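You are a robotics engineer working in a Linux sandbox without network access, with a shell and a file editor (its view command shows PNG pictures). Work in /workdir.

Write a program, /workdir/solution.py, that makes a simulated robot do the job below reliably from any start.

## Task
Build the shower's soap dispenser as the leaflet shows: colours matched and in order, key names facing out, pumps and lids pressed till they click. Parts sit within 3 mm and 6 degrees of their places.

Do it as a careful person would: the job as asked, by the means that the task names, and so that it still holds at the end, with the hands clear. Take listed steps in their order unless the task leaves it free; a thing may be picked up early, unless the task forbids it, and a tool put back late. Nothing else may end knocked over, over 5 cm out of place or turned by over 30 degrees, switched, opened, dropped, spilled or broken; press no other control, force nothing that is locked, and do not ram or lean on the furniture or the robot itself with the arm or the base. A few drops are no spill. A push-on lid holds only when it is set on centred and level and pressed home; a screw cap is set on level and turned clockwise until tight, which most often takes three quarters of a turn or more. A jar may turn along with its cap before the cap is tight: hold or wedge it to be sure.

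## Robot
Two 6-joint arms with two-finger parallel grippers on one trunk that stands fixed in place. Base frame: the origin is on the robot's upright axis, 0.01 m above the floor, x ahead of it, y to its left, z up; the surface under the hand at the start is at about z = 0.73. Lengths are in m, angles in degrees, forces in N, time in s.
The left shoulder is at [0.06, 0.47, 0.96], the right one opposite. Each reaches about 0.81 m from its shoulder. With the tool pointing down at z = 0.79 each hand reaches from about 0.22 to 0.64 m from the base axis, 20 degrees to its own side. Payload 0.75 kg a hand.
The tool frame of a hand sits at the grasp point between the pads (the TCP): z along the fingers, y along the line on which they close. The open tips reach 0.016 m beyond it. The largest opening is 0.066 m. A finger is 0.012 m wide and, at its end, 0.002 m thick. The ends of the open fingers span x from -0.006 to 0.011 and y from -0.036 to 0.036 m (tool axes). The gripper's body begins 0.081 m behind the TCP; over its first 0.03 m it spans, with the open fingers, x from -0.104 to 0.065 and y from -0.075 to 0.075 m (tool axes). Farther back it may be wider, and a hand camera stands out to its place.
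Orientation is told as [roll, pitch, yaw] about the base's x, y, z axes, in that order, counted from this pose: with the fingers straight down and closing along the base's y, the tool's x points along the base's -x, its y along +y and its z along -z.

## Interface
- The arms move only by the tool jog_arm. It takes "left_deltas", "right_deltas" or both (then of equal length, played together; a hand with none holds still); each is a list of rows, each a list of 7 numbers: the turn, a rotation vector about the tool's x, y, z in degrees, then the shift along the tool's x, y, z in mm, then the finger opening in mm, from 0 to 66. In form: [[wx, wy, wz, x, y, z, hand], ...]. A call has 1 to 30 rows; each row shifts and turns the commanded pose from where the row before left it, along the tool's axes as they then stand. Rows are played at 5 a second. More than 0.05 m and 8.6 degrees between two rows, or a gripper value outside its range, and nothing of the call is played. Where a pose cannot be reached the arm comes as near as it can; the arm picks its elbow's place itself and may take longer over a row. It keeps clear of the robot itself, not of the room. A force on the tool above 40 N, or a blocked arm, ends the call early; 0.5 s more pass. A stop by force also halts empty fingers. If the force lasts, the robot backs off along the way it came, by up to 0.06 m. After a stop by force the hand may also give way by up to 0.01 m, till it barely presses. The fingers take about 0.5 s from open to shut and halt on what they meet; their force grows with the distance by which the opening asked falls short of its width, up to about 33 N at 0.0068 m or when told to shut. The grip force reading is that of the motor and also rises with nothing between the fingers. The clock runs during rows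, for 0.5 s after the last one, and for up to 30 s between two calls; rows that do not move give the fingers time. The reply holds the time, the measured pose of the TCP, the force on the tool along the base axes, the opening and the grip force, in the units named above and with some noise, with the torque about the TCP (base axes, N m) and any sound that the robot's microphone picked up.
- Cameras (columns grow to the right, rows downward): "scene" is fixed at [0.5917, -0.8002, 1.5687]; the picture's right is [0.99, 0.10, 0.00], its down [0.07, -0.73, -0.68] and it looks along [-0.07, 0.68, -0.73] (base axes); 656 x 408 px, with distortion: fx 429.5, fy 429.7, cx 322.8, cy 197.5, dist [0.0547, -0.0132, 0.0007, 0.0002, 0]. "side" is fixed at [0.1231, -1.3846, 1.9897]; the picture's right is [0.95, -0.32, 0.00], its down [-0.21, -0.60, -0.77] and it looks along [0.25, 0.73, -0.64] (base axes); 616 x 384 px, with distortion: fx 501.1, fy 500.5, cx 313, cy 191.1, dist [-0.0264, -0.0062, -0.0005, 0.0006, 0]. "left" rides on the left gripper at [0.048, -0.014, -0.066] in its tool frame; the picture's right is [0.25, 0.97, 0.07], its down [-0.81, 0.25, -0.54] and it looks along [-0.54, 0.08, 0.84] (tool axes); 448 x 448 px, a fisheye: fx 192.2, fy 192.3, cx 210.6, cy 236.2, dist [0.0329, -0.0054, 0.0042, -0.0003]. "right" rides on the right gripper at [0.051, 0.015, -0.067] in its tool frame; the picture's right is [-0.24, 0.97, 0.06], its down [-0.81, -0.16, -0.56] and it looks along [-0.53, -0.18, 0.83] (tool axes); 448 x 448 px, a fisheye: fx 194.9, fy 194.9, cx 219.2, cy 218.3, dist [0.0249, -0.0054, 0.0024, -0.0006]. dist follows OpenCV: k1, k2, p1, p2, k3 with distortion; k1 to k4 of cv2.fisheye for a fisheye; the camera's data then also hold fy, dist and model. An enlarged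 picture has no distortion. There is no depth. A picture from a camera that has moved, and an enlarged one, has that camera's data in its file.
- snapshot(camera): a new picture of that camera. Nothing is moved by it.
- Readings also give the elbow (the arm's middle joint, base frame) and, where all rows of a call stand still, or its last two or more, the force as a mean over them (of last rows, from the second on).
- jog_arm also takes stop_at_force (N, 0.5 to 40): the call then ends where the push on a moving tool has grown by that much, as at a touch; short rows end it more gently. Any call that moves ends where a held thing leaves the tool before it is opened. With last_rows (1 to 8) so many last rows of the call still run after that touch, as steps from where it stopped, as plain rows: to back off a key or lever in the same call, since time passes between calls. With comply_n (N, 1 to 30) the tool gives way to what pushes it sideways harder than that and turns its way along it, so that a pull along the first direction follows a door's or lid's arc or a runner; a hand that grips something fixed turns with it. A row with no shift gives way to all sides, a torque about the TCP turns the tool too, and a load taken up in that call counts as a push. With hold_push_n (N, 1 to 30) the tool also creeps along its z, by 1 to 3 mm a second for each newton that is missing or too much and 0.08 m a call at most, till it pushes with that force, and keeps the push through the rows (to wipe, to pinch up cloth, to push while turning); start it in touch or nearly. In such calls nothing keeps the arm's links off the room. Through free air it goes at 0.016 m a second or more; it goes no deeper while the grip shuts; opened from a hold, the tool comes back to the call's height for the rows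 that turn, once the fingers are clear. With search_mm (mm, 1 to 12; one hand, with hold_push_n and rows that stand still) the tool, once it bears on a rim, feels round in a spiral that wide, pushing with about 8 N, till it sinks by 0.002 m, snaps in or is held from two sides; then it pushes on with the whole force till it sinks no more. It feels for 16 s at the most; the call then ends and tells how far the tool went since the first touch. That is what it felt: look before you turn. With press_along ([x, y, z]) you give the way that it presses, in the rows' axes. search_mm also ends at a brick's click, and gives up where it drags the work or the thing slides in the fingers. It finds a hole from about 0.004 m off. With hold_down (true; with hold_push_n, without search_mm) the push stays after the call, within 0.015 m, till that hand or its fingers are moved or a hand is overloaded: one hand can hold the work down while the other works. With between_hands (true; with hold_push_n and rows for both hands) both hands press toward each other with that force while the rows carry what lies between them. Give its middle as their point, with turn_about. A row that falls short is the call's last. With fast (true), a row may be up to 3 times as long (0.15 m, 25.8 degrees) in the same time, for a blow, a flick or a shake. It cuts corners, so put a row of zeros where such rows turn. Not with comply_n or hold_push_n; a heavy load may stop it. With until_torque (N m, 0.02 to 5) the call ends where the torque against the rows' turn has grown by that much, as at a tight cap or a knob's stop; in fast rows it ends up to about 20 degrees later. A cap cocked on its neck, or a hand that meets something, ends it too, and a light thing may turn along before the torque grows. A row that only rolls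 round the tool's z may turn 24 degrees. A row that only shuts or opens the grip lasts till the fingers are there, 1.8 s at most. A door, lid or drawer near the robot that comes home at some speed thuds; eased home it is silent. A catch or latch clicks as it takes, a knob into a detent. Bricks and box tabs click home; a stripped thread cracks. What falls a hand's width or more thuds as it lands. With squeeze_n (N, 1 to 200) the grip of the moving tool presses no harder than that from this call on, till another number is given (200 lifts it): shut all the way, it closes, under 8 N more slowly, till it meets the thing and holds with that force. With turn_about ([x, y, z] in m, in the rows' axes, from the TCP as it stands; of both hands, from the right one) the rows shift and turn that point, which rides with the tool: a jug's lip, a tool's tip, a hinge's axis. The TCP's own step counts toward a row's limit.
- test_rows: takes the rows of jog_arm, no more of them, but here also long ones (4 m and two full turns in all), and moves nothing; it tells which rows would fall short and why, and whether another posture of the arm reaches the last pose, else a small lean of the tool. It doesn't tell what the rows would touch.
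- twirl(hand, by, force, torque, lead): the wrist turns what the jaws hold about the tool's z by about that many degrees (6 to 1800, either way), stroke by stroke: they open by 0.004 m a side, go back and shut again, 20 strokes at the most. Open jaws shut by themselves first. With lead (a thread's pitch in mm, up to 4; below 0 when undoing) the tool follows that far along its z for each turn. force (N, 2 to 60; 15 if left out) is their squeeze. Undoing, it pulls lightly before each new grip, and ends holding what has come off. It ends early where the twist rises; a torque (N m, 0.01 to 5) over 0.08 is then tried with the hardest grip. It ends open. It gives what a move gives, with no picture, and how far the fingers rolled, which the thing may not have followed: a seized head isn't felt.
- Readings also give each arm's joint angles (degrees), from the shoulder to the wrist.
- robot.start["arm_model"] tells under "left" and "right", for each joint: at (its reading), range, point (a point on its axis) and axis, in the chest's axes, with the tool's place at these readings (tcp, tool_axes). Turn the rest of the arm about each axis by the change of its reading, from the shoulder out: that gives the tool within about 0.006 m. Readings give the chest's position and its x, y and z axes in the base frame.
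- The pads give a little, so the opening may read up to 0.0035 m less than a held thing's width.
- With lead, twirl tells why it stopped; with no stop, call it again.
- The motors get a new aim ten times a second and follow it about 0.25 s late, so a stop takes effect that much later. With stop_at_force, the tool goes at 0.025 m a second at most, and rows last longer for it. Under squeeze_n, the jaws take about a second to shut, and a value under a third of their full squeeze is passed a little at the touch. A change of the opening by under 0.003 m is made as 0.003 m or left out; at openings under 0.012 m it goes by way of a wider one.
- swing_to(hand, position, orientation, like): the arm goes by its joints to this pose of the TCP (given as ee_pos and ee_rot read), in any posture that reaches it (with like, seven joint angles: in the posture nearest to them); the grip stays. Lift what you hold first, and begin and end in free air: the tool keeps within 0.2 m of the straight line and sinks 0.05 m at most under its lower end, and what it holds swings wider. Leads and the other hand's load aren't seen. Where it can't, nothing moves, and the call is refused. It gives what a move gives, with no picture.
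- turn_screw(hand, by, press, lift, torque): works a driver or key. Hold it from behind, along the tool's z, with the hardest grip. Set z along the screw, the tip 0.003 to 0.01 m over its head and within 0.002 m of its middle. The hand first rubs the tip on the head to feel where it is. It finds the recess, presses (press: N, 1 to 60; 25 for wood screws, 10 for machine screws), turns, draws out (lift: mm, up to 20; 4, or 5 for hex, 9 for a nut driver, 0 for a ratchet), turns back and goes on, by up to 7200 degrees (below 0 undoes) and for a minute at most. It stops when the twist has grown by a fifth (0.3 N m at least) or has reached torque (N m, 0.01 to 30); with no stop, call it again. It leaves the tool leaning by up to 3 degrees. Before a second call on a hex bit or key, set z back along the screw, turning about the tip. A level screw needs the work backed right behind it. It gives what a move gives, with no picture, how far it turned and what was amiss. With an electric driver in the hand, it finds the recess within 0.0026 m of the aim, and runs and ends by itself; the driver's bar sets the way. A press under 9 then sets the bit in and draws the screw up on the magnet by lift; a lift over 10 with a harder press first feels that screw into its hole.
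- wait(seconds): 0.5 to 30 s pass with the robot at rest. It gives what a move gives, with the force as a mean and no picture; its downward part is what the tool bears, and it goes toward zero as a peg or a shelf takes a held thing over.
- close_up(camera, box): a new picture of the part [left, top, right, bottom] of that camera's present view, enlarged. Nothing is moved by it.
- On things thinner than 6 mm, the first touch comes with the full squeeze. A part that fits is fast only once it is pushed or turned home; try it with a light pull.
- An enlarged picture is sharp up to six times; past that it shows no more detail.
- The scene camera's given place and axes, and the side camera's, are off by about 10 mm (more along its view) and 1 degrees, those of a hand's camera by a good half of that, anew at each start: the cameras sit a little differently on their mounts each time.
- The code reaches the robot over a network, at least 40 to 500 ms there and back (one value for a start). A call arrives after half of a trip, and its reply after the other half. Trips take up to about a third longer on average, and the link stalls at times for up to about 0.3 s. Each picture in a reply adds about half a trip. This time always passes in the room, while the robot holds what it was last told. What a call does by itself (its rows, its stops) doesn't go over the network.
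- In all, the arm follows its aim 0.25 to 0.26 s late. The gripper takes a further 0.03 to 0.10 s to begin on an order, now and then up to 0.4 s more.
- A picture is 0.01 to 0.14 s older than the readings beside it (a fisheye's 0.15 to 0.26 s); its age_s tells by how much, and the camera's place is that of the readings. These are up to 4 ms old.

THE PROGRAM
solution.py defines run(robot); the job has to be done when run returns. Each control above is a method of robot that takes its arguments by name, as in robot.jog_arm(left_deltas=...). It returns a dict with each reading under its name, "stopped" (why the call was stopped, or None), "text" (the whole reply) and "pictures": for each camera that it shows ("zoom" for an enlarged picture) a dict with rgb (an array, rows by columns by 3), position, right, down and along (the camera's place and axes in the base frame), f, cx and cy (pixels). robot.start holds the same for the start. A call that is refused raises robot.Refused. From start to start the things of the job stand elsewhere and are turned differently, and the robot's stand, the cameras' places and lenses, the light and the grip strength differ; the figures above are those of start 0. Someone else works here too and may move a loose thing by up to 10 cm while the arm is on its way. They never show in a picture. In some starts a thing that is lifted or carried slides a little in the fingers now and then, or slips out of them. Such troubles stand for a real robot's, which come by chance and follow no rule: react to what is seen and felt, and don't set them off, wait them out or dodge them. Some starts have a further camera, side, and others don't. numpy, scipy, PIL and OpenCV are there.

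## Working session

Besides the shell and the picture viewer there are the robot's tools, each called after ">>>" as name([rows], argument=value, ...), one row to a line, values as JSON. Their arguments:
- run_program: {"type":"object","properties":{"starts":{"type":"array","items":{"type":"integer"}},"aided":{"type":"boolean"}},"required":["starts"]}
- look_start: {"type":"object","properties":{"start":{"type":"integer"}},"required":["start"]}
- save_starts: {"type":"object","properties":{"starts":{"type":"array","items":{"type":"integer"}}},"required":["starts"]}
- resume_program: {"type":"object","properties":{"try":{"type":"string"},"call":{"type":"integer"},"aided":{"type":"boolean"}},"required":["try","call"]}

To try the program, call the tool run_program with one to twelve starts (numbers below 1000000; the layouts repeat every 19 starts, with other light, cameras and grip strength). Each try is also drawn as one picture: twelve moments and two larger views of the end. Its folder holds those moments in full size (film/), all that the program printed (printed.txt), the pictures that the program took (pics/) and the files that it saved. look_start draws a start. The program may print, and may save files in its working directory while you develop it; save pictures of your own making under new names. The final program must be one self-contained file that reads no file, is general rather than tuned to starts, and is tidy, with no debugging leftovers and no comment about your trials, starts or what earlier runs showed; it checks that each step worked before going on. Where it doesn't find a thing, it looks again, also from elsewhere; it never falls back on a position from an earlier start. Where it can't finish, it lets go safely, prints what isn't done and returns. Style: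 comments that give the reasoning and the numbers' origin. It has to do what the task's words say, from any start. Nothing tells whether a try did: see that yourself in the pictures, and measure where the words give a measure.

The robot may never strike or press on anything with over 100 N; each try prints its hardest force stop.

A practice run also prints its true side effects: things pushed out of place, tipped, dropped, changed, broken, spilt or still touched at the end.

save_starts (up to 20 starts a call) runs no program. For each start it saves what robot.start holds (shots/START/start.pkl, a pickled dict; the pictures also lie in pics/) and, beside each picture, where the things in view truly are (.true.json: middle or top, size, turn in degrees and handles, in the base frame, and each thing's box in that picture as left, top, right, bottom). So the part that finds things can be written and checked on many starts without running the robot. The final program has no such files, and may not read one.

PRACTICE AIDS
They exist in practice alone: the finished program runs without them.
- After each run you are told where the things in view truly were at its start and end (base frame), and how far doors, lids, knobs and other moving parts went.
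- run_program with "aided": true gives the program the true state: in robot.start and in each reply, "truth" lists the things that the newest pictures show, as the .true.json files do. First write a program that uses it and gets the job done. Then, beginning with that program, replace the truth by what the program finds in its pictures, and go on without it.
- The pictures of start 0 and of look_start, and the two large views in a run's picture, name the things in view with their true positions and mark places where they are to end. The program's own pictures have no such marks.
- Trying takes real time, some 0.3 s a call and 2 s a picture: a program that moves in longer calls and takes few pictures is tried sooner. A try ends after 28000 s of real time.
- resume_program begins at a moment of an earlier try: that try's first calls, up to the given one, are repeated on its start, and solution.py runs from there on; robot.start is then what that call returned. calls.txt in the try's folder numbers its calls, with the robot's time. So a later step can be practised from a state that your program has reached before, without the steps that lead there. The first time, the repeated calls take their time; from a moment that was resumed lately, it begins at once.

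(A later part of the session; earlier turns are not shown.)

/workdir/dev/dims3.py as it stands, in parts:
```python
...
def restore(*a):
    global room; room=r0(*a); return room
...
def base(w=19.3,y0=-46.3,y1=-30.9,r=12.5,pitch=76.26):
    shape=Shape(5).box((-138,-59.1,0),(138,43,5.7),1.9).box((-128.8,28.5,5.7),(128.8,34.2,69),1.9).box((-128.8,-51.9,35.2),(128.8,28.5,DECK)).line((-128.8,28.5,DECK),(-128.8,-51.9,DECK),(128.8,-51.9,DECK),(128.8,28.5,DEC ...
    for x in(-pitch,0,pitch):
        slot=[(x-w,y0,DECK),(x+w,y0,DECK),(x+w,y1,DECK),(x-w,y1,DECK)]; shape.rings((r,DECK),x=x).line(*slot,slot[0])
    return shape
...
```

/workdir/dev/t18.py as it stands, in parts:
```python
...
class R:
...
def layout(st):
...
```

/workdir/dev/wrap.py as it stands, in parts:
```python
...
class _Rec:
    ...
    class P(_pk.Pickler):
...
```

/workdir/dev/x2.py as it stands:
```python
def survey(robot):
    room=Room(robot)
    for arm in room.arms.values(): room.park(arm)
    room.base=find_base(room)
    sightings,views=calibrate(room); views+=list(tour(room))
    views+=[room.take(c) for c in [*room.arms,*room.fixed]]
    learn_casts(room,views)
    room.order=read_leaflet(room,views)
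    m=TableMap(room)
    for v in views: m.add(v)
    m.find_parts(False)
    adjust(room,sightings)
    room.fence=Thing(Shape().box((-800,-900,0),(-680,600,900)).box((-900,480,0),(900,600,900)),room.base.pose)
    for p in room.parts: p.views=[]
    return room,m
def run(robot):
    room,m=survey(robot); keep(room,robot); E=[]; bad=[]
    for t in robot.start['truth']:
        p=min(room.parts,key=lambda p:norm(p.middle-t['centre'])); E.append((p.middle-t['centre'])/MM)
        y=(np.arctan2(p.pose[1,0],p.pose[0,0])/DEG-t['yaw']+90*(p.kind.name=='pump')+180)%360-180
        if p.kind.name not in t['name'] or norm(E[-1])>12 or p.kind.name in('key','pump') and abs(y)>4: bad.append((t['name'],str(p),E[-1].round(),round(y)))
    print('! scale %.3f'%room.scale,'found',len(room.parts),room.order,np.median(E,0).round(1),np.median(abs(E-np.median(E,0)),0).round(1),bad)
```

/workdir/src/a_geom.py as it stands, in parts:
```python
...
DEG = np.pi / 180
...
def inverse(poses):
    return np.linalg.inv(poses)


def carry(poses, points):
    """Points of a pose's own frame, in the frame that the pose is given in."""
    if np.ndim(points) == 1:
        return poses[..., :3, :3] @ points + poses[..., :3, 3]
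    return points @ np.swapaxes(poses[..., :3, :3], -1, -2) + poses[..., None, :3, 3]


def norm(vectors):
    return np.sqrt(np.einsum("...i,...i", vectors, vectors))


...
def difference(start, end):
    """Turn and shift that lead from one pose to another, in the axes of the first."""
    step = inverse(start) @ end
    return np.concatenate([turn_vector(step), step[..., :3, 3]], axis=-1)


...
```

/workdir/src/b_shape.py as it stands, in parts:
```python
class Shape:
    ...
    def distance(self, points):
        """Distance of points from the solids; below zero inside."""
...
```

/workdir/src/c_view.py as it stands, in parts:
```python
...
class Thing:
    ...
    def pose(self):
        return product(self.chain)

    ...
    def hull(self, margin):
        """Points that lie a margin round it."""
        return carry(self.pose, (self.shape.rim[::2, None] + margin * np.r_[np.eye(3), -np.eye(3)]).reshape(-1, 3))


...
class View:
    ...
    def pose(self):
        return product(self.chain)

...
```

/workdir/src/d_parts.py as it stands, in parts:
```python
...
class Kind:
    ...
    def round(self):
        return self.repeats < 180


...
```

>>> run_program(starts=[1,2,3,4,5,6,7,8,9], aided=true)

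```text
start 1: the program ran to its end; ended at 367 s after 134 calls; force stops 0; side effects: none; picture: runs/020_start1/film.png
truly, at the start (base frame, m): check valve middle [0.327, -0.052, 0.758], turned -176.0 degrees; green push key middle [0.329, 0.534, 0.764], turned -4.0 degrees; green soap tank middle [0.356, 0.692, 0.79], turned 151.0 degrees; filling strainer middle [0.442, 0.15, 0.764], turned 60.0 degrees; check valve middle [0.43, 0.069, 0.758], turned -33.0 degrees; orange push key middle [0.303, 0.1, 0.764], turned -124.0 degrees; orange soap tank middle [0.623, 0.353, 0.79], turned 110.0 degrees; filling strainer middle [0.564, 0.305, 0.764], turned -165.0 degrees; check valve middle [0.525, 0.268, 0.758], turned -115.0 degrees; purple push key middle [0.559, 0.445, 0.764], turned 165.0 degrees; purple soap tank middle [0.271, 0.575, 0.79], turned 39.0 degrees; filling strainer middle [0.368, 0.142, 0.764], turned -42.0 degrees; lock bar middle [0.302, 0.304, 0.752], turned 109.0 degrees; soap pump middle [0.532, 0.027, 0.764], turned 25.0 degrees; green tank lid middle [0.584, 0.677, 0.76], turned 122.0 degrees; soap pump middle [0.285, 0.667, 0.764], turned -7.0 degrees
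truly, at the end (base frame, m): check valve middle [0.327, -0.052, 0.758], turned -176.0 degrees; green push key middle [0.329, 0.534, 0.764], turned -4.0 degrees; green soap tank middle [0.356, 0.692, 0.79], turned 151.0 degrees; filling strainer middle [0.442, 0.15, 0.764], turned 60.0 degrees; check valve middle [0.43, 0.069, 0.758], turned -33.0 degrees; orange push key middle [0.303, 0.1, 0.764], turned -124.0 degrees; orange soap tank middle [0.623, 0.353, 0.79], turned 110.0 degrees; filling strainer middle [0.564, 0.305, 0.764], turned -165.0 degrees; check valve middle [0.525, 0.268, 0.758], turned -115.0 degrees; purple push key middle [0.559, 0.445, 0.764], turned 165.0 degrees; purple soap tank middle [0.271, 0.575, 0.79], turned 39.0 degrees; filling strainer middle [0.368, 0.142, 0.764], turned -42.0 degrees; lock bar middle [0.302, 0.304, 0.752], turned 109.0 degrees; soap pump middle [0.532, 0.027, 0.764], turned 25.0 degrees; green tank lid middle [0.584, 0.677, 0.76], turned 122.0 degrees; soap pump middle [0.285, 0.667, 0.764], turned -7.0 degrees
! scale 0.975 found 19 ['green', 'orange', 'purple'] [-1.1  1.2 -2.5] [0.3 0.4 0.2] []
calls 134 wall 529 in calls 237 cpu 100 clock 276 MB 275

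start 2: the program ran to its end; ended at 385 s after 124 calls; force stops 0; side effects: none; picture: runs/020_start2/film.png
truly, at the start (base frame, m): check valve middle [0.299, -0.26, 0.753], turned -173.0 degrees; green push key middle [0.428, -0.353, 0.76], turned 79.0 degrees; green soap tank middle [0.36, 0.263, 0.787], turned -119.0 degrees; filling strainer middle [0.536, 0.025, 0.759], turned 42.0 degrees; check valve middle [0.415, -0.19, 0.753], turned 46.0 degrees; orange push key middle [0.574, -0.067, 0.76], turned 147.0 degrees; orange soap tank middle [0.405, 0.414, 0.787], turned 65.0 degrees; filling strainer middle [0.533, -0.165, 0.759], turned -23.0 degrees; check valve middle [0.643, -0.382, 0.753], turned -80.0 degrees; purple push key middle [0.55, -0.345, 0.76], turned -49.0 degrees; purple soap tank middle [0.432, 0.313, 0.787], turned 174.0 degrees; filling strainer middle [0.588, 0.276, 0.759], turned -76.0 degrees; lock bar middle [0.355, 0.002, 0.747], turned -83.0 degrees; soap pump middle [0.509, 0.256, 0.76], turned 6.0 degrees; green tank lid middle [0.329, -0.378, 0.755], turned 88.0 degrees; soap pump middle [0.437, -0.246, 0.76], turned -89.0 degrees
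truly, at the end (base frame, m): check valve middle [0.299, -0.26, 0.753], turned -173.0 degrees; green push key middle [0.428, -0.353, 0.76], turned 79.0 degrees; green soap tank middle [0.36, 0.263, 0.787], turned -119.0 degrees; filling strainer middle [0.536, 0.025, 0.759], turned 42.0 degrees; check valve middle [0.415, -0.19, 0.753], turned 46.0 degrees; orange push key middle [0.574, -0.067, 0.76], turned 147.0 degrees; orange soap tank middle [0.405, 0.414, 0.787], turned 65.0 degrees; filling strainer middle [0.533, -0.165, 0.759], turned -23.0 degrees; check valve middle [0.643, -0.382, 0.753], turned -80.0 degrees; purple push key middle [0.55, -0.345, 0.76], turned -49.0 degrees; purple soap tank middle [0.432, 0.313, 0.787], turned 174.0 degrees; filling strainer middle [0.588, 0.276, 0.759], turned -76.0 degrees; lock bar middle [0.355, 0.002, 0.747], turned -83.0 degrees; soap pump middle [0.509, 0.256, 0.76], turned 6.0 degrees; green tank lid middle [0.329, -0.378, 0.755], turned 88.0 degrees; soap pump middle [0.437, -0.246, 0.76], turned -89.0 degrees
! scale 1.023 found 19 ['green', 'orange', 'purple'] [-4.9 -0.9 -2.6] [0.9 0.4 0.2] []
calls 124 wall 567 in calls 234 cpu 130 clock 265 MB 261

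start 3: the program ran to its end; ended at 366 s after 132 calls; force stops 0; side effects: none; picture: runs/020_start3/film.png
truly, at the start (base frame, m): check valve middle [0.427, 0.162, 0.761], turned 174.0 degrees; green push key middle [0.502, -0.007, 0.767], turned 20.0 degrees; green soap tank middle [0.505, 0.336, 0.794], turned -20.0 degrees; filling strainer middle [0.583, 0.388, 0.767], turned -90.0 degrees; check valve middle [0.398, -0.21, 0.761], turned 9.0 degrees; orange push key middle [0.237, 0.758, 0.767], turned 39.0 degrees; orange soap tank middle [0.405, 0.821, 0.794], turned 177.0 degrees; filling strainer middle [0.355, 0.481, 0.767], turned 40.0 degrees; check valve middle [0.562, 0.118, 0.761], turned 109.0 degrees; purple push key middle [0.589, -0.107, 0.767], turned 74.0 degrees; purple soap tank middle [0.559, 0.627, 0.794], turned 126.0 degrees; filling strainer middle [0.378, 0.581, 0.767], turned 162.0 degrees; lock bar middle [0.292, 0.243, 0.755], turned 115.0 degrees; soap pump middle [0.58, -0.172, 0.767], turned 139.0 degrees; green tank lid middle [0.562, 0.037, 0.763], turned 96.0 degrees; soap pump middle [0.447, 0.563, 0.767], turned -72.0 degrees
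truly, at the end (base frame, m): check valve middle [0.427, 0.162, 0.761], turned 174.0 degrees; green push key middle [0.502, -0.007, 0.767], turned 20.0 degrees; green soap tank middle [0.505, 0.336, 0.794], turned -20.0 degrees; filling strainer middle [0.583, 0.388, 0.767], turned -90.0 degrees; check valve middle [0.398, -0.21, 0.761], turned 9.0 degrees; orange push key middle [0.237, 0.758, 0.767], turned 39.0 degrees; orange soap tank middle [0.405, 0.821, 0.794], turned 177.0 degrees; filling strainer middle [0.355, 0.481, 0.767], turned 40.0 degrees; check valve middle [0.562, 0.118, 0.761], turned 109.0 degrees; purple push key middle [0.589, -0.107, 0.767], turned 74.0 degrees; purple soap tank middle [0.559, 0.627, 0.794], turned 126.0 degrees; filling strainer middle [0.378, 0.581, 0.767], turned 162.0 degrees; lock bar middle [0.292, 0.243, 0.755], turned 115.0 degrees; soap pump middle [0.58, -0.172, 0.767], turned 139.0 degrees; green tank lid middle [0.562, 0.037, 0.763], turned 96.0 degrees; soap pump middle [0.447, 0.563, 0.767], turned -72.0 degrees
! scale 1.001 found 19 ['green', 'orange', 'purple'] [-4.   5.1 -4.5] [0.6 0.5 0.1] []
calls 132 wall 550 in calls 234 cpu 124 clock 253 MB 290

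start 4: the program ran to its end; ended at 342 s after 129 calls; force stops 0; side effects: none; picture: runs/020_start4/film.png
truly, at the start (base frame, m): check valve middle [0.579, -0.364, 0.748], turned -167.0 degrees; green push key middle [0.684, 0.327, 0.754], turned 129.0 degrees; green soap tank middle [0.446, 0.347, 0.78], turned -147.0 degrees; filling strainer middle [0.777, 0.461, 0.754], turned 7.0 degrees; check valve middle [0.413, 0.126, 0.748], turned 73.0 degrees; orange push key middle [0.469, -0.075, 0.754], turned -40.0 degrees; orange soap tank middle [0.477, 0.56, 0.78], turned 76.0 degrees; filling strainer middle [0.408, -0.245, 0.754], turned -12.0 degrees; check valve middle [0.689, 0.543, 0.748], turned 62.0 degrees; purple push key middle [0.566, -0.053, 0.754], turned 137.0 degrees; purple soap tank middle [0.615, 0.045, 0.78], turned 160.0 degrees; filling strainer middle [0.622, -0.138, 0.754], turned 132.0 degrees; lock bar middle [0.321, 0.074, 0.742], turned -102.0 degrees; soap pump middle [0.577, 0.325, 0.754], turned -39.0 degrees; green tank lid middle [0.504, 0.385, 0.75], turned -99.0 degrees; soap pump middle [0.41, -0.324, 0.754], turned -174.0 degrees
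truly, at the end (base frame, m): check valve middle [0.579, -0.364, 0.748], turned -167.0 degrees; green push key middle [0.684, 0.327, 0.754], turned 129.0 degrees; green soap tank middle [0.446, 0.347, 0.78], turned -147.0 degrees; filling strainer middle [0.777, 0.461, 0.754], turned 7.0 degrees; check valve middle [0.413, 0.126, 0.748], turned 73.0 degrees; orange push key middle [0.469, -0.075, 0.754], turned -40.0 degrees; orange soap tank middle [0.477, 0.56, 0.78], turned 76.0 degrees; filling strainer middle [0.408, -0.245, 0.754], turned -12.0 degrees; check valve middle [0.689, 0.543, 0.748], turned 62.0 degrees; purple push key middle [0.566, -0.053, 0.754], turned 137.0 degrees; purple soap tank middle [0.615, 0.045, 0.78], turned 160.0 degrees; filling strainer middle [0.622, -0.138, 0.754], turned 132.0 degrees; lock bar middle [0.321, 0.074, 0.742], turned -102.0 degrees; soap pump middle [0.577, 0.325, 0.754], turned -39.0 degrees; green tank lid middle [0.504, 0.385, 0.75], turned -99.0 degrees; soap pump middle [0.41, -0.324, 0.754], turned -174.0 degrees
! scale 0.969 found 19 ['green', 'orange', 'purple'] [-3.3 -4.4 -4.1] [0.5 0.4 0.1] []
calls 129 wall 491 in calls 222 cpu 93 clock 260 MB 275

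start 5: the program ran to its end; ended at 330 s after 128 calls; force stops 0; side effects: none; picture: runs/020_start5/film.png
truly, at the start (base frame, m): check valve middle [0.653, -0.195, 0.746], turned 71.0 degrees; green push key middle [0.639, 0.208, 0.753], turned -112.0 degrees; green soap tank middle [0.557, 0.016, 0.779], turned -36.0 degrees; filling strainer middle [0.446, 0.178, 0.752], turned -45.0 degrees; check valve middle [0.358, -0.35, 0.746], turned 84.0 degrees; orange push key middle [0.605, -0.476, 0.753], turned 63.0 degrees; orange soap tank middle [0.339, 0.161, 0.779], turned 83.0 degrees; filling strainer middle [0.61, -0.049, 0.752], turned -67.0 degrees; check valve middle [0.516, 0.139, 0.746], turned -59.0 degrees; purple push key middle [0.492, -0.533, 0.753], turned 121.0 degrees; purple soap tank middle [0.497, 0.388, 0.779], turned -78.0 degrees; filling strainer middle [0.614, -0.142, 0.752], turned 172.0 degrees; lock bar middle [0.33, -0.012, 0.741], turned -115.0 degrees; soap pump middle [0.287, 0.293, 0.753], turned -121.0 degrees; green tank lid middle [0.412, -0.49, 0.748], turned 169.0 degrees; soap pump middle [0.435, -0.43, 0.753], turned 170.0 degrees
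truly, at the end (base frame, m): check valve middle [0.653, -0.195, 0.746], turned 71.0 degrees; green push key middle [0.639, 0.208, 0.753], turned -112.0 degrees; green soap tank middle [0.557, 0.016, 0.779], turned -36.0 degrees; filling strainer middle [0.446, 0.178, 0.752], turned -45.0 degrees; check valve middle [0.358, -0.35, 0.746], turned 84.0 degrees; orange push key middle [0.605, -0.476, 0.753], turned 63.0 degrees; orange soap tank middle [0.339, 0.161, 0.779], turned 83.0 degrees; filling strainer middle [0.61, -0.049, 0.752], turned -67.0 degrees; check valve middle [0.516, 0.139, 0.746], turned -59.0 degrees; purple push key middle [0.492, -0.533, 0.753], turned 121.0 degrees; purple soap tank middle [0.497, 0.388, 0.779], turned -78.0 degrees; filling strainer middle [0.614, -0.142, 0.752], turned 172.0 degrees; lock bar middle [0.33, -0.012, 0.741], turned -115.0 degrees; soap pump middle [0.287, 0.293, 0.753], turned -121.0 degrees; green tank lid middle [0.412, -0.49, 0.748], turned 169.0 degrees; soap pump middle [0.435, -0.43, 0.753], turned 170.0 degrees
! scale 0.995 found 19 ['green', 'orange', 'purple'] [-0.7  4.2 -2.3] [2.1 0.5 0.2] []
calls 128 wall 502 in calls 219 cpu 95 clock 248 MB 275

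start 6: the program ran to its end; ended at 354 s after 131 calls; force stops 0; side effects: none; picture: runs/020_start6/film.png
truly, at the start (base frame, m): check valve middle [0.323, 0.225, 0.751], turned -108.0 degrees; green push key middle [0.501, -0.363, 0.758], turned 142.0 degrees; green soap tank middle [0.554, 0.189, 0.783], turned 91.0 degrees; filling strainer middle [0.418, 0.105, 0.757], turned 115.0 degrees; check valve middle [0.394, -0.315, 0.751], turned -33.0 degrees; orange push key middle [0.319, -0.483, 0.758], turned 176.0 degrees; orange soap tank middle [0.629, 0.053, 0.783], turned 179.0 degrees; filling strainer middle [0.518, -0.539, 0.757], turned 131.0 degrees; check valve middle [0.404, 0.334, 0.751], turned 42.0 degrees; purple push key middle [0.557, -0.437, 0.758], turned -110.0 degrees; purple soap tank middle [0.627, -0.076, 0.783], turned 171.0 degrees; filling strainer middle [0.556, 0.371, 0.757], turned -85.0 degrees; lock bar middle [0.37, -0.102, 0.746], turned 90.0 degrees; soap pump middle [0.584, -0.326, 0.758], turned -79.0 degrees; green tank lid middle [0.476, -0.228, 0.753], turned 54.0 degrees; soap pump middle [0.487, -0.484, 0.758], turned -8.0 degrees
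truly, at the end (base frame, m): check valve middle [0.323, 0.225, 0.751], turned -108.0 degrees; green push key middle [0.501, -0.363, 0.758], turned 142.0 degrees; green soap tank middle [0.554, 0.189, 0.783], turned 91.0 degrees; filling strainer middle [0.418, 0.105, 0.757], turned 115.0 degrees; check valve middle [0.394, -0.315, 0.751], turned -33.0 degrees; orange push key middle [0.319, -0.483, 0.758], turned 176.0 degrees; orange soap tank middle [0.629, 0.053, 0.783], turned 179.0 degrees; filling strainer middle [0.518, -0.539, 0.757], turned 131.0 degrees; check valve middle [0.404, 0.334, 0.751], turned 42.0 degrees; purple push key middle [0.557, -0.437, 0.758], turned -110.0 degrees; purple soap tank middle [0.627, -0.076, 0.783], turned 171.0 degrees; filling strainer middle [0.556, 0.371, 0.757], turned -85.0 degrees; lock bar middle [0.37, -0.102, 0.746], turned 90.0 degrees; soap pump middle [0.584, -0.326, 0.758], turned -79.0 degrees; green tank lid middle [0.476, -0.228, 0.753], turned 54.0 degrees; soap pump middle [0.487, -0.484, 0.758], turned -8.0 degrees
! scale 0.972 found 19 ['green', 'orange', 'purple'] [ 3.6  0.5 -1.4] [0.4 0.6 0.2] []
calls 131 wall 514 in calls 228 cpu 95 clock 270 MB 281

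start 7: the program ran to its end; ended at 352 s after 133 calls; force stops 0; side effects: none; picture: runs/020_start7/film.png
truly, at the start (base frame, m): check valve middle [0.345, 0.15, 0.758], turned 109.0 degrees; green push key middle [0.371, 0.034, 0.765], turned -70.0 degrees; green soap tank middle [0.535, 0.282, 0.79], turned -22.0 degrees; filling strainer middle [0.579, -0.152, 0.764], turned -21.0 degrees; check valve middle [0.302, -0.247, 0.758], turned -33.0 degrees; orange push key middle [0.631, 0.268, 0.765], turned -3.0 degrees; orange soap tank middle [0.536, 0.589, 0.79], turned -3.0 degrees; filling strainer middle [0.446, 0.475, 0.764], turned 149.0 degrees; check valve middle [0.345, 0.447, 0.758], turned 18.0 degrees; purple push key middle [0.515, -0.127, 0.765], turned -84.0 degrees; purple soap tank middle [0.715, 0.567, 0.79], turned -11.0 degrees; filling strainer middle [0.418, 0.073, 0.764], turned -65.0 degrees; lock bar middle [0.289, 0.216, 0.753], turned 82.0 degrees; soap pump middle [0.717, 0.411, 0.765], turned 135.0 degrees; green tank lid middle [0.325, -0.165, 0.76], turned -108.0 degrees; soap pump middle [0.532, 0.393, 0.765], turned -65.0 degrees
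truly, at the end (base frame, m): check valve middle [0.345, 0.15, 0.758], turned 109.0 degrees; green push key middle [0.371, 0.034, 0.765], turned -70.0 degrees; green soap tank middle [0.535, 0.282, 0.79], turned -22.0 degrees; filling strainer middle [0.579, -0.152, 0.764], turned -21.0 degrees; check valve middle [0.302, -0.247, 0.758], turned -33.0 degrees; orange push key middle [0.631, 0.268, 0.765], turned -3.0 degrees; orange soap tank middle [0.536, 0.589, 0.79], turned -3.0 degrees; filling strainer middle [0.446, 0.475, 0.764], turned 149.0 degrees; check valve middle [0.345, 0.447, 0.758], turned 18.0 degrees; purple push key middle [0.515, -0.127, 0.765], turned -84.0 degrees; purple soap tank middle [0.715, 0.567, 0.79], turned -11.0 degrees; filling strainer middle [0.418, 0.073, 0.764], turned -65.0 degrees; lock bar middle [0.289, 0.216, 0.753], turned 82.0 degrees; soap pump middle [0.717, 0.411, 0.765], turned 135.0 degrees; green tank lid middle [0.325, -0.165, 0.76], turned -108.0 degrees; soap pump middle [0.532, 0.393, 0.765], turned -65.0 degrees
! scale 0.980 found 19 ['green', 'orange', 'purple'] [ 3.4  5.8 -2.9] [1.4 0.8 0.4] []
calls 133 wall 563 in calls 228 cpu 127 clock 238 MB 277

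start 8: the program ran to its end; ended at 316 s after 131 calls; force stops 0; side effects: none; picture: runs/020_start8/film.png
truly, at the start (base frame, m): check valve middle [0.501, 0.177, 0.755], turned 99.0 degrees; green push key middle [0.572, -0.269, 0.762], turned 65.0 degrees; green soap tank middle [0.677, 0.023, 0.789], turned 98.0 degrees; filling strainer middle [0.623, -0.165, 0.761], turned -169.0 degrees; check valve middle [0.423, -0.089, 0.755], turned 77.0 degrees; orange push key middle [0.412, -0.279, 0.762], turned -61.0 degrees; orange soap tank middle [0.558, 0.48, 0.789], turned -177.0 degrees; filling strainer middle [0.379, 0.357, 0.761], turned -163.0 degrees; check valve middle [0.519, -0.368, 0.755], turned 75.0 degrees; purple push key middle [0.663, 0.182, 0.762], turned -86.0 degrees; purple soap tank middle [0.599, 0.294, 0.789], turned -174.0 degrees; filling strainer middle [0.692, -0.207, 0.761], turned 90.0 degrees; lock bar middle [0.376, 0.157, 0.749], turned -85.0 degrees; soap pump middle [0.679, -0.077, 0.762], turned -19.0 degrees; green tank lid middle [0.501, 0.433, 0.757], turned 148.0 degrees; soap pump middle [0.532, -0.542, 0.762], turned -168.0 degrees
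truly, at the end (base frame, m): check valve middle [0.501, 0.177, 0.755], turned 99.0 degrees; green push key middle [0.572, -0.269, 0.762], turned 65.0 degrees; green soap tank middle [0.677, 0.023, 0.789], turned 98.0 degrees; filling strainer middle [0.623, -0.165, 0.761], turned -169.0 degrees; check valve middle [0.423, -0.089, 0.755], turned 77.0 degrees; orange push key middle [0.412, -0.279, 0.762], turned -61.0 degrees; orange soap tank middle [0.558, 0.48, 0.789], turned -177.0 degrees; filling strainer middle [0.379, 0.357, 0.761], turned -163.0 degrees; check valve middle [0.519, -0.368, 0.755], turned 75.0 degrees; purple push key middle [0.663, 0.182, 0.762], turned -86.0 degrees; purple soap tank middle [0.599, 0.294, 0.789], turned -174.0 degrees; filling strainer middle [0.692, -0.207, 0.761], turned 90.0 degrees; lock bar middle [0.376, 0.157, 0.749], turned -85.0 degrees; soap pump middle [0.679, -0.077, 0.762], turned -19.0 degrees; green tank lid middle [0.501, 0.433, 0.757], turned 148.0 degrees; soap pump middle [0.532, -0.542, 0.762], turned -168.0 degrees
! scale 1.042 found 19 ['green', 'orange', 'purple'] [ 0.2 -0.6 -1.8] [0.7 1.2 0.2] []
calls 131 wall 361 in calls 212 cpu 53 clock 271 MB 273

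start 9: the program ran to its end; ended at 316 s after 142 calls; force stops 0; side effects: none; picture: runs/020_start9/film.png
truly, at the start (base frame, m): check valve middle [0.555, -0.181, 0.75], turned -29.0 degrees; green push key middle [0.449, 0.326, 0.757], turned 133.0 degrees; green soap tank middle [0.651, 0.248, 0.784], turned 129.0 degrees; filling strainer middle [0.55, -0.459, 0.756], turned 35.0 degrees; check valve middle [0.472, 0.392, 0.75], turned 41.0 degrees; orange push key middle [0.485, -0.246, 0.757], turned 137.0 degrees; orange soap tank middle [0.592, -0.042, 0.784], turned -45.0 degrees; filling strainer middle [0.621, -0.303, 0.756], turned 1.0 degrees; check valve middle [0.413, -0.292, 0.75], turned -4.0 degrees; purple push key middle [0.529, -0.31, 0.757], turned -20.0 degrees; purple soap tank middle [0.685, 0.364, 0.784], turned 95.0 degrees; filling strainer middle [0.54, 0.468, 0.756], turned 60.0 degrees; lock bar middle [0.384, -0.081, 0.745], turned -112.0 degrees; soap pump middle [0.609, 0.031, 0.757], turned 121.0 degrees; green tank lid middle [0.494, 0.209, 0.752], turned 55.0 degrees; soap pump middle [0.476, -0.43, 0.757], turned 145.0 degrees
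truly, at the end (base frame, m): check valve middle [0.555, -0.181, 0.75], turned -29.0 degrees; green push key middle [0.449, 0.326, 0.757], turned 133.0 degrees; green soap tank middle [0.651, 0.248, 0.784], turned 129.0 degrees; filling strainer middle [0.55, -0.459, 0.756], turned 35.0 degrees; check valve middle [0.472, 0.392, 0.75], turned 41.0 degrees; orange push key middle [0.485, -0.246, 0.757], turned 137.0 degrees; orange soap tank middle [0.592, -0.042, 0.784], turned -45.0 degrees; filling strainer middle [0.621, -0.303, 0.756], turned 1.0 degrees; check valve middle [0.413, -0.292, 0.75], turned -4.0 degrees; purple push key middle [0.529, -0.31, 0.757], turned -20.0 degrees; purple soap tank middle [0.685, 0.364, 0.784], turned 95.0 degrees; filling strainer middle [0.54, 0.468, 0.756], turned 60.0 degrees; lock bar middle [0.384, -0.081, 0.745], turned -112.0 degrees; soap pump middle [0.609, 0.031, 0.757], turned 121.0 degrees; green tank lid middle [0.494, 0.209, 0.752], turned 55.0 degrees; soap pump middle [0.476, -0.43, 0.757], turned 145.0 degrees
! scale 1.013 found 18 ['green', 'orange', 'purple'] [-1.2 -2.4 -1.4] [0.6 0.4 0.3] [('soap pump', 'orange tank', array([-18., -75.,  25.]), -121)]
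calls 142 wall 470 in calls 218 cpu 87 clock 241 MB 277
```

```bash
cd /workdir && rm -rf runs/00[2-9]_* runs/01[1-3]_* && grep "identify grey" runs/020_start9/out.txt | tail -7 | cut -c1-130; grep -h adjust runs/020_start[159]/out.txt | cut -c1-80; cat > dev/t26.py <<'EOF'
from t18 import *
D={}; G=[]
for st in range(19):
    f=glob.glob(f'runs/020_start{st}/state*')
    room=restore(f[0],R()) if f else layout(st)
    for p in room.parts: D.setdefault(p.kind.name,[]).append(min(norm((p.middle-a.shoulder[:3,3])[:2]) for a in room.arms.values()))
    if f:
        B=inverse(room.base.pose); bar=next(p for p in room.parts if p.kind.name=='bar'); X=np.array([carry(B,p.middle) for p in room.parts])
        P(st,room.base.pose[:2,3].round(3),round(np.arctan2(B[0,1],B[0,0])/DEG+90),'bar',carry(B,bar.middle)[:2].round(2),round(difference(room.base.pose,bar.pose)[2]/DEG),X.min(0)[:2].round(2),X.max(0)[:2].round(2),'base gap',min(room.base.shape.distance(carry(B,p.hull(0))).min() for p in room.parts).round(3))
        G+=[min(q.shape.distance(carry(inverse(q.pose),p.hull(0))).min() for q in room.parts if q is not p) for p in room.parts]
for k,v in D.items(): P(k,len(v),np.sort(v)[-9:].round(3))
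P(np.percentile(G,[0,5,25,50]).round(3))
EOF
python3 dev/t26.py
```

```text
106 identify grey 0.78 [0.611 0.031 0.736] ['side', 'scene'] [(0.44, 'pump', 31), (0.43, 'pump', 31), (0.38, 'pump', -149), (0.36,
108 identify grey 0.47 [0.676 0.377 0.736] ['left', 'side'] [(0.22, 'pump', 91), (0.22, 'pump', -84), (0.18, 'pump', -52), (0.18, 
110 identify grey 0.45 [0.619 0.001 0.736] ['side', 'scene'] [(0.44, 'pump', 30), (0.43, 'pump', 31), (0.36, 'pump', -149), (0.36,
112 identify grey 0.37 [0.687 0.339 0.736] ['left', 'side'] [(0.21, 'pump', -83), (0.19, 'pump', 66), (0.19, 'pump', -69), (0.16, 
114 identify grey 0.29 [ 0.327 -0.504  0.736] ['scene', 'side'] [(0.09, 'pump', -12), (0.08, 'pump', 100), (0.08, 'pump', 58), (0.
116 identify grey 0.51 [0.709 0.376 0.736] ['left', 'side'] [(0.22, 'pump', 179), (0.22, 'pump', 91), (0.2, 'pump', -83), (0.17, '
118 identify grey 0.03 [0.477 0.395 0.736] ['side', 'right'] [(0.13, 'pump', -62), (0.13, 'pump', -66), (0.12, 'pump', 114), (0.11
134 adjust 0.84 [0.2  0.27 0.41 0.42 0.48 0.48] [array([ 0.003,  0.004, -0.001, 
128 adjust 0.85 [0.43 0.43 0.46 0.46 0.47 0.48] [array([ 0.004,  0.003,  0.001, 
142 adjust 0.88 [0.48 0.48 0.5  0.51 0.51 0.55] [array([-0.002,  0.003,  0.002, 
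1 [0.437 0.353] 9 bar [ 0.03 -0.14] -170 [-0.35 -0.17] [0.39 0.19] base gap 0.022
2 [0.439 0.056] 4 bar [ 0.05 -0.09] -177 [-0.36 -0.17] [0.45 0.17] base gap 0.009
3 [0.431 0.328] 13 bar [ 0.05 -0.16] -168 [-0.49 -0.18] [0.51 0.19] base gap 0.004
4 [0.498 0.102] -7 bar [ 0.05 -0.18] 175 [-0.46 -0.18] [0.46 0.23] base gap 0.023
5 [ 0.469 -0.062] 6 bar [-0.07 -0.13] 149 [-0.45 -0.15] [0.47 0.2 ] base gap 0.02
6 [ 0.513 -0.047] 0 bar [ 0.05 -0.14] 180 [-0.42 -0.19] [0.49 0.12] base gap 0.019
7 [0.454 0.235] -3 bar [ 0.02 -0.16] 176 [-0.41 -0.16] [0.49 0.26] base gap 0.007
8 [ 0.541 -0.01 ] -5 bar [-0.15 -0.18] -171 [-0.49 -0.19] [0.53 0.18] base gap 0.028
9 [ 0.51  -0.024] -9 bar [ 0.08 -0.12] 167 [-0.49 -0.19] [0.5  0.15] base gap 0.015
valve 57 [0.595 0.606 0.612 0.613 0.625 0.628 0.656 0.657 0.701]
key 57 [0.642 0.643 0.648 0.65  0.651 0.662 0.669 0.696 0.717]
tank 57 [0.669 0.681 0.693 0.7   0.708 0.708 0.73  0.742 0.763]
strainer 57 [0.651 0.67  0.684 0.69  0.695 0.702 0.706 0.712 0.728]
bar 19 [0.446 0.476 0.484 0.486 0.503 0.533 0.545 0.552 0.576]
pump 46 [0.64  0.646 0.649 0.661 0.662 0.67  0.692 0.71  0.732]
lid 37 [0.626 0.639 0.645 0.653 0.657 0.66  0.687 0.69  0.698]
[0.017 0.02  0.03  0.048]
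```

```bash
cd /workdir && wc -l src/*.py dev/x2.py dev/x4.py dev/wrap.py && cat src/a_geom.py src/b_shape.py
```

```text
   85 src/a_geom.py
  153 src/b_shape.py
  271 src/c_view.py
  112 src/d_parts.py
   64 src/e_kin.py
  168 src/f_arm.py
  163 src/g_room.py
   99 src/h_calib.py
  207 src/i_find.py
  102 src/j_plan.py
   22 dev/x2.py
   93 dev/x4.py
   49 dev/wrap.py
 1588 total
import dataclasses
import functools
import itertools

import cv2
import numpy as np
from scipy.sparse.csgraph import dijkstra
from scipy.spatial import KDTree
from scipy.spatial.distance import cdist
from scipy.spatial.transform import Rotation

MM = 0.001
DEG = np.pi / 180
EX, EY, EZ = np.eye(3)


class Trouble(Exception):
    """A step did not work; the text tells what was seen or felt."""


# ---------------------------------------------------------------- geometry
# A pose is a 4 x 4 matrix. Most of these functions also take stacks of poses.

def turn(vector):
    """Rotation matrix of a rotation vector (radians)."""
    return cv2.Rodrigues(np.array(vector, float))[0]


def turn_vector(matrix):
    return Rotation.from_matrix(matrix[..., :3, :3]).as_rotvec()


def frame(rotation=np.eye(3), place=(0, 0, 0)):
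    pose = np.eye(4)
    pose[:3, :3], pose[:3, 3] = rotation, place
    return pose


def shift(places):
    poses = np.tile(np.eye(4), np.shape(places)[:-1] + (1, 1))
    poses[..., :3, 3] = places
    return poses


def rise(heights):
    return shift(np.multiply.outer(heights, EZ))


def spin(axis, angles):
    x, y, z = axis
    cross = np.array([[0, -z, y, 0], [z, 0, -x, 0], [-y, x, 0, 0], [0, 0, 0, 0]])
    angles = np.asarray(angles)[..., None, None]
    return np.eye(4) + np.sin(angles) * cross + (1 - np.cos(angles)) * (cross @ cross)


def inverse(poses):
    return np.linalg.inv(poses)


def carry(poses, points):
    """Points of a pose's own frame, in the frame that the pose is given in."""
    if np.ndim(points) == 1:
        return poses[..., :3, :3] @ points + poses[..., :3, 3]
    return points @ np.swapaxes(poses[..., :3, :3], -1, -2) + poses[..., None, :3, 3]


def norm(vectors):
    return np.sqrt(np.einsum("...i,...i", vectors, vectors))


def unit(vectors):
    return vectors / (norm(vectors)[..., None] + 1e-12)


def difference(start, end):
    """Turn and shift that lead from one pose to another, in the axes of the first."""
    step = inverse(start) @ end
    return np.concatenate([turn_vector(step), step[..., :3, 3]], axis=-1)


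def lattice(reach, step, first=EX, second=EY):
    """Offsets on a square grid in a plane, up to reach from its middle."""
    steps = np.arange(-int(reach / step), int(reach / step) + 1) * step
    offsets = (steps[:, None, None] * first + steps[:, None] * second).reshape(-1, 3)
    return offsets[norm(offsets) <= reach]


class Shape:
    """A rigid thing as edges (to find it in pictures) and solids (to hide and to hit); built in mm."""

    def __init__(self, spacing=3):
        self.spacing = spacing
        self.points, self.tangents = np.zeros((0, 3)), np.zeros((0, 3))
        self.flanks = np.zeros((0, 5))      # x, y, z, radius, slope: outline points of turned parts
        self.fillets = np.zeros((0, 10))    # point, two face normals, radius: rounded box edges
        self.cones = np.zeros((0, 6))       # x, y, lower radius and z, upper radius and z
        self.boxes = np.zeros((0, 2, 3))    # lower and upper corner

    def steps(self, length):
        count = max(1, int(round(length / self.spacing)))
        return ((np.arange(count) + 0.5) / count)[:, None]

    def add_edge(self, points, tangents):
        self.points = np.vstack([self.points, points * MM])
        self.tangents = np.vstack([self.tangents, np.broadcast_to(tangents, points.shape)])

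    def line(self, *corners):
        corners = np.array(corners, float)
        for a, b in zip(corners, corners[1:]):
            self.add_edge(a + self.steps(norm(b - a)) * (b - a), unit(b - a))
        return self

    def rings(self, *rings, x=0, y=0):
        for radius, z in rings:
            angle = 2 * np.pi * self.steps(max(2 * np.pi * radius, 16 * self.spacing))
            outward = np.cos(angle) * EX + np.sin(angle) * EY
            self.add_edge(radius * outward + (x, y, z), np.cross(EZ, outward))
        return self

    def cone(self, low, high, x=0, y=0, outline=True):
        (r0, z0), (r1, z1) = low, high
        self.cones = np.vstack([self.cones, np.array([x, y, r0, z0, r1, z1]) * MM])
        if outline:
            flank = np.array([x, y, z0, r0, 0]) + self.steps(1.5 * (z1 - z0)) * [0, 0, z1 - z0, r1 - r0, 0]
            self.flanks = np.vstack([self.flanks, flank * MM + [0, 0, 0, 0, (r1 - r0) / (z1 - z0)]])
        return self

    def box(self, low, high, fillet=None):
        corners = np.array([low, high], float)
        inset = 0.3 * (fillet or 0) * np.array([[1], [-1]])     # keeps the solid inside its rounded edges
        self.boxes = np.vstack([self.boxes, (corners + inset)[None] * MM])
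        if fillet is not None:
            middle, half = corners.mean(0), (corners[1] - corners[0]) / 2 - fillet
            for axis, p, q in itertools.product(range(3), (-1, 1), (-1, 1)):
                along, a, b = np.roll(np.eye(3), -axis, 0) * [[1], [p], [q]]
                points = middle + half * (a + b + (2 * self.steps(2 * half[axis]) - 1) * along)
                rest = np.tile(np.r_[a, b, fillet * MM], (len(points), 1))
                self.fillets = np.vstack([self.fillets, np.hstack([points * MM, rest])])
        return self

    def scaled(self, factor):
        shape = Shape()
        shape.points, shape.cones, shape.boxes = self.points * factor, self.cones * factor, self.boxes * factor
        shape.tangents, shape.flanks = self.tangents, self.flanks * ([factor] * 4 + [1])
        shape.fillets = self.fillets * ([factor] * 3 + [1] * 6 + [factor])
        return shape

    def bounds(self):
        """Lower and upper corner of the box round all solids."""
        x, y, r0, z0, r1, z1 = self.cones.T
        r = np.maximum(r0, r1)
        corners = np.vstack([self.boxes.reshape(-1, 3), np.c_[x - r, y - r, z0], np.c_[x + r, y + r, z1]])
        return np.array([corners.min(0), corners.max(0)])

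    def rim(self):
        """Points on all its edges."""
        centre, a, b, radius = np.split(self.fillets, [3, 6, 9], axis=1)
        return np.vstack([self.points, centre + radius * a, centre + radius * b])

    def edges(self, eye):
        """Points on the edges and outlines, their directions, and which of them show from eye."""
        centre, radius, slope = self.flanks[:, :3], self.flanks[:, 3:4], self.flanks[:, 4:]
        to_eye = eye - centre
        cosine = (radius + slope * to_eye[:, 2:]) / (norm(to_eye[:, :2])[:, None] + 1e-9)
        points, tangents, shown = [self.points], [self.tangents], [np.ones(len(self.points), bool)]
        for side in (-1, 1):
            angle = np.arctan2(to_eye[:, 1:2], to_eye[:, :1]) + side * np.arccos(np.clip(cosine, -1, 1))
            outward = np.cos(angle) * EX + np.sin(angle) * EY
            points.append(centre + radius * outward)
            tangents.append(unit(EZ + slope * outward))
            shown.append(abs(cosine[:, 0]) < 0.95)
        centre, a, b, radius = np.split(self.fillets, [3, 6, 9], axis=1)
        facing_a, facing_b = (((eye - centre) * n).sum(1, keepdims=True) for n in (a, b))
        points.append(centre + radius * unit(a * abs(facing_b) + b * abs(facing_a)))
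        tangents.append(np.cross(a, b))
        shown.append((facing_a * facing_b)[:, 0] < 0)
        points = np.vstack(points)
        return points, np.vstack(tangents), np.concatenate(shown) & ~self.hides(eye, points, -0.3 * MM)

    def hides(self, eye, points, grow):
        """Whether a solid, grown on all sides, lies between eye and each point."""
        ray = (points - eye)[:, None] + 1e-12
        hidden = np.zeros(len(points), bool)
        if len(self.boxes):
            a, b = (self.boxes[:, 0] - grow - eye) / ray, (self.boxes[:, 1] + grow - eye) / ray
            hidden |= (np.minimum(a, b).max(2).clip(0) < np.maximum(a, b).min(2).clip(None, 1)).any(1)
        if len(self.cones):
            x, y, r0, z0, r1, z1 = self.cones.T
            dx, dy, dz = np.moveaxis(ray, 2, 0)
            a, b = (z0 - grow - eye[2]) / dz, (z1 + grow - eye[2]) / dz
            near, far = np.minimum(a, b).clip(0), np.maximum(a, b).clip(None, 1)
            slope = (r1 - r0) / (z1 - z0)
            x, y, r, dr = eye[0] - x, eye[1] - y, r0 + grow + slope * (eye[2] - z0), slope * dz
            deepest = (-(x * dx + y * dy - r * dr) / (dx * dx + dy * dy - dr * dr + 1e-15)).clip(near, far)
            for t in (near, far, deepest):
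                hidden |= ((near < far) & (np.hypot(x + t * dx, y + t * dy) < r + t * dr)).any(1)
        return hidden

    def distance(self, points):
        """Distance of points from the solids; below zero inside."""
        points = points[..., None, :]
        nearest = np.full(points.shape[:-2], np.inf)
        if len(self.boxes):
            gap = np.maximum(self.boxes[:, 0] - points, points - self.boxes[:, 1])
            nearest = (norm(gap.clip(0)) + gap.max(-1).clip(None, 0)).min(-1)
        if len(self.cones):
            x, y, r0, z0, r1, z1 = self.cones.T
            out = np.hypot(points[..., 0] - x, points[..., 1] - y) - np.maximum(r0, r1)
            over = np.maximum(z0 - points[..., 2], points[..., 2] - z1)
            gap = np.hypot(out.clip(0), over.clip(0)) + np.maximum(out, over).clip(None, 0)
            nearest = np.minimum(nearest, gap.min(-1))
        return nearest


def fill(low, high, radius=np.inf):
    """Balls (x, y, z, radius) that fill a box; a quarter too large, so that they reach into its corners."""
    low, high = np.array([low, high], float)
    radius = min(radius, *(high - low) / 2)
    rows = [np.linspace(a + radius, b - radius, int(np.ceil((b - a - 2.1 * radius) / (1.6 * radius))) + 1)
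            for a, b in zip(low, high)]
    return np.array(list(itertools.product(*rows, [1.25 * radius])))


def carry_balls(poses, balls):
    centres = carry(poses, balls[:, :3])
    return np.concatenate([centres, np.broadcast_to(balls[:, 3:], centres.shape[:-1] + (1,))], axis=-1)


def behind_balls(eye, points, balls):
    """For each point: whether one of the balls lies between eye and it."""
    centres, hidden = balls[:, :3] - eye, []
    least = np.sqrt((norm(centres) ** 2 - balls[:, 3] ** 2).clip(0))
    for rays in np.array_split(points - eye, len(points) // 1000 + 1):
        along = unit(rays) @ centres.T
        hidden.append(((along > least) & (along < norm(rays)[:, None])).any(1))
    return np.concatenate(hidden)
```

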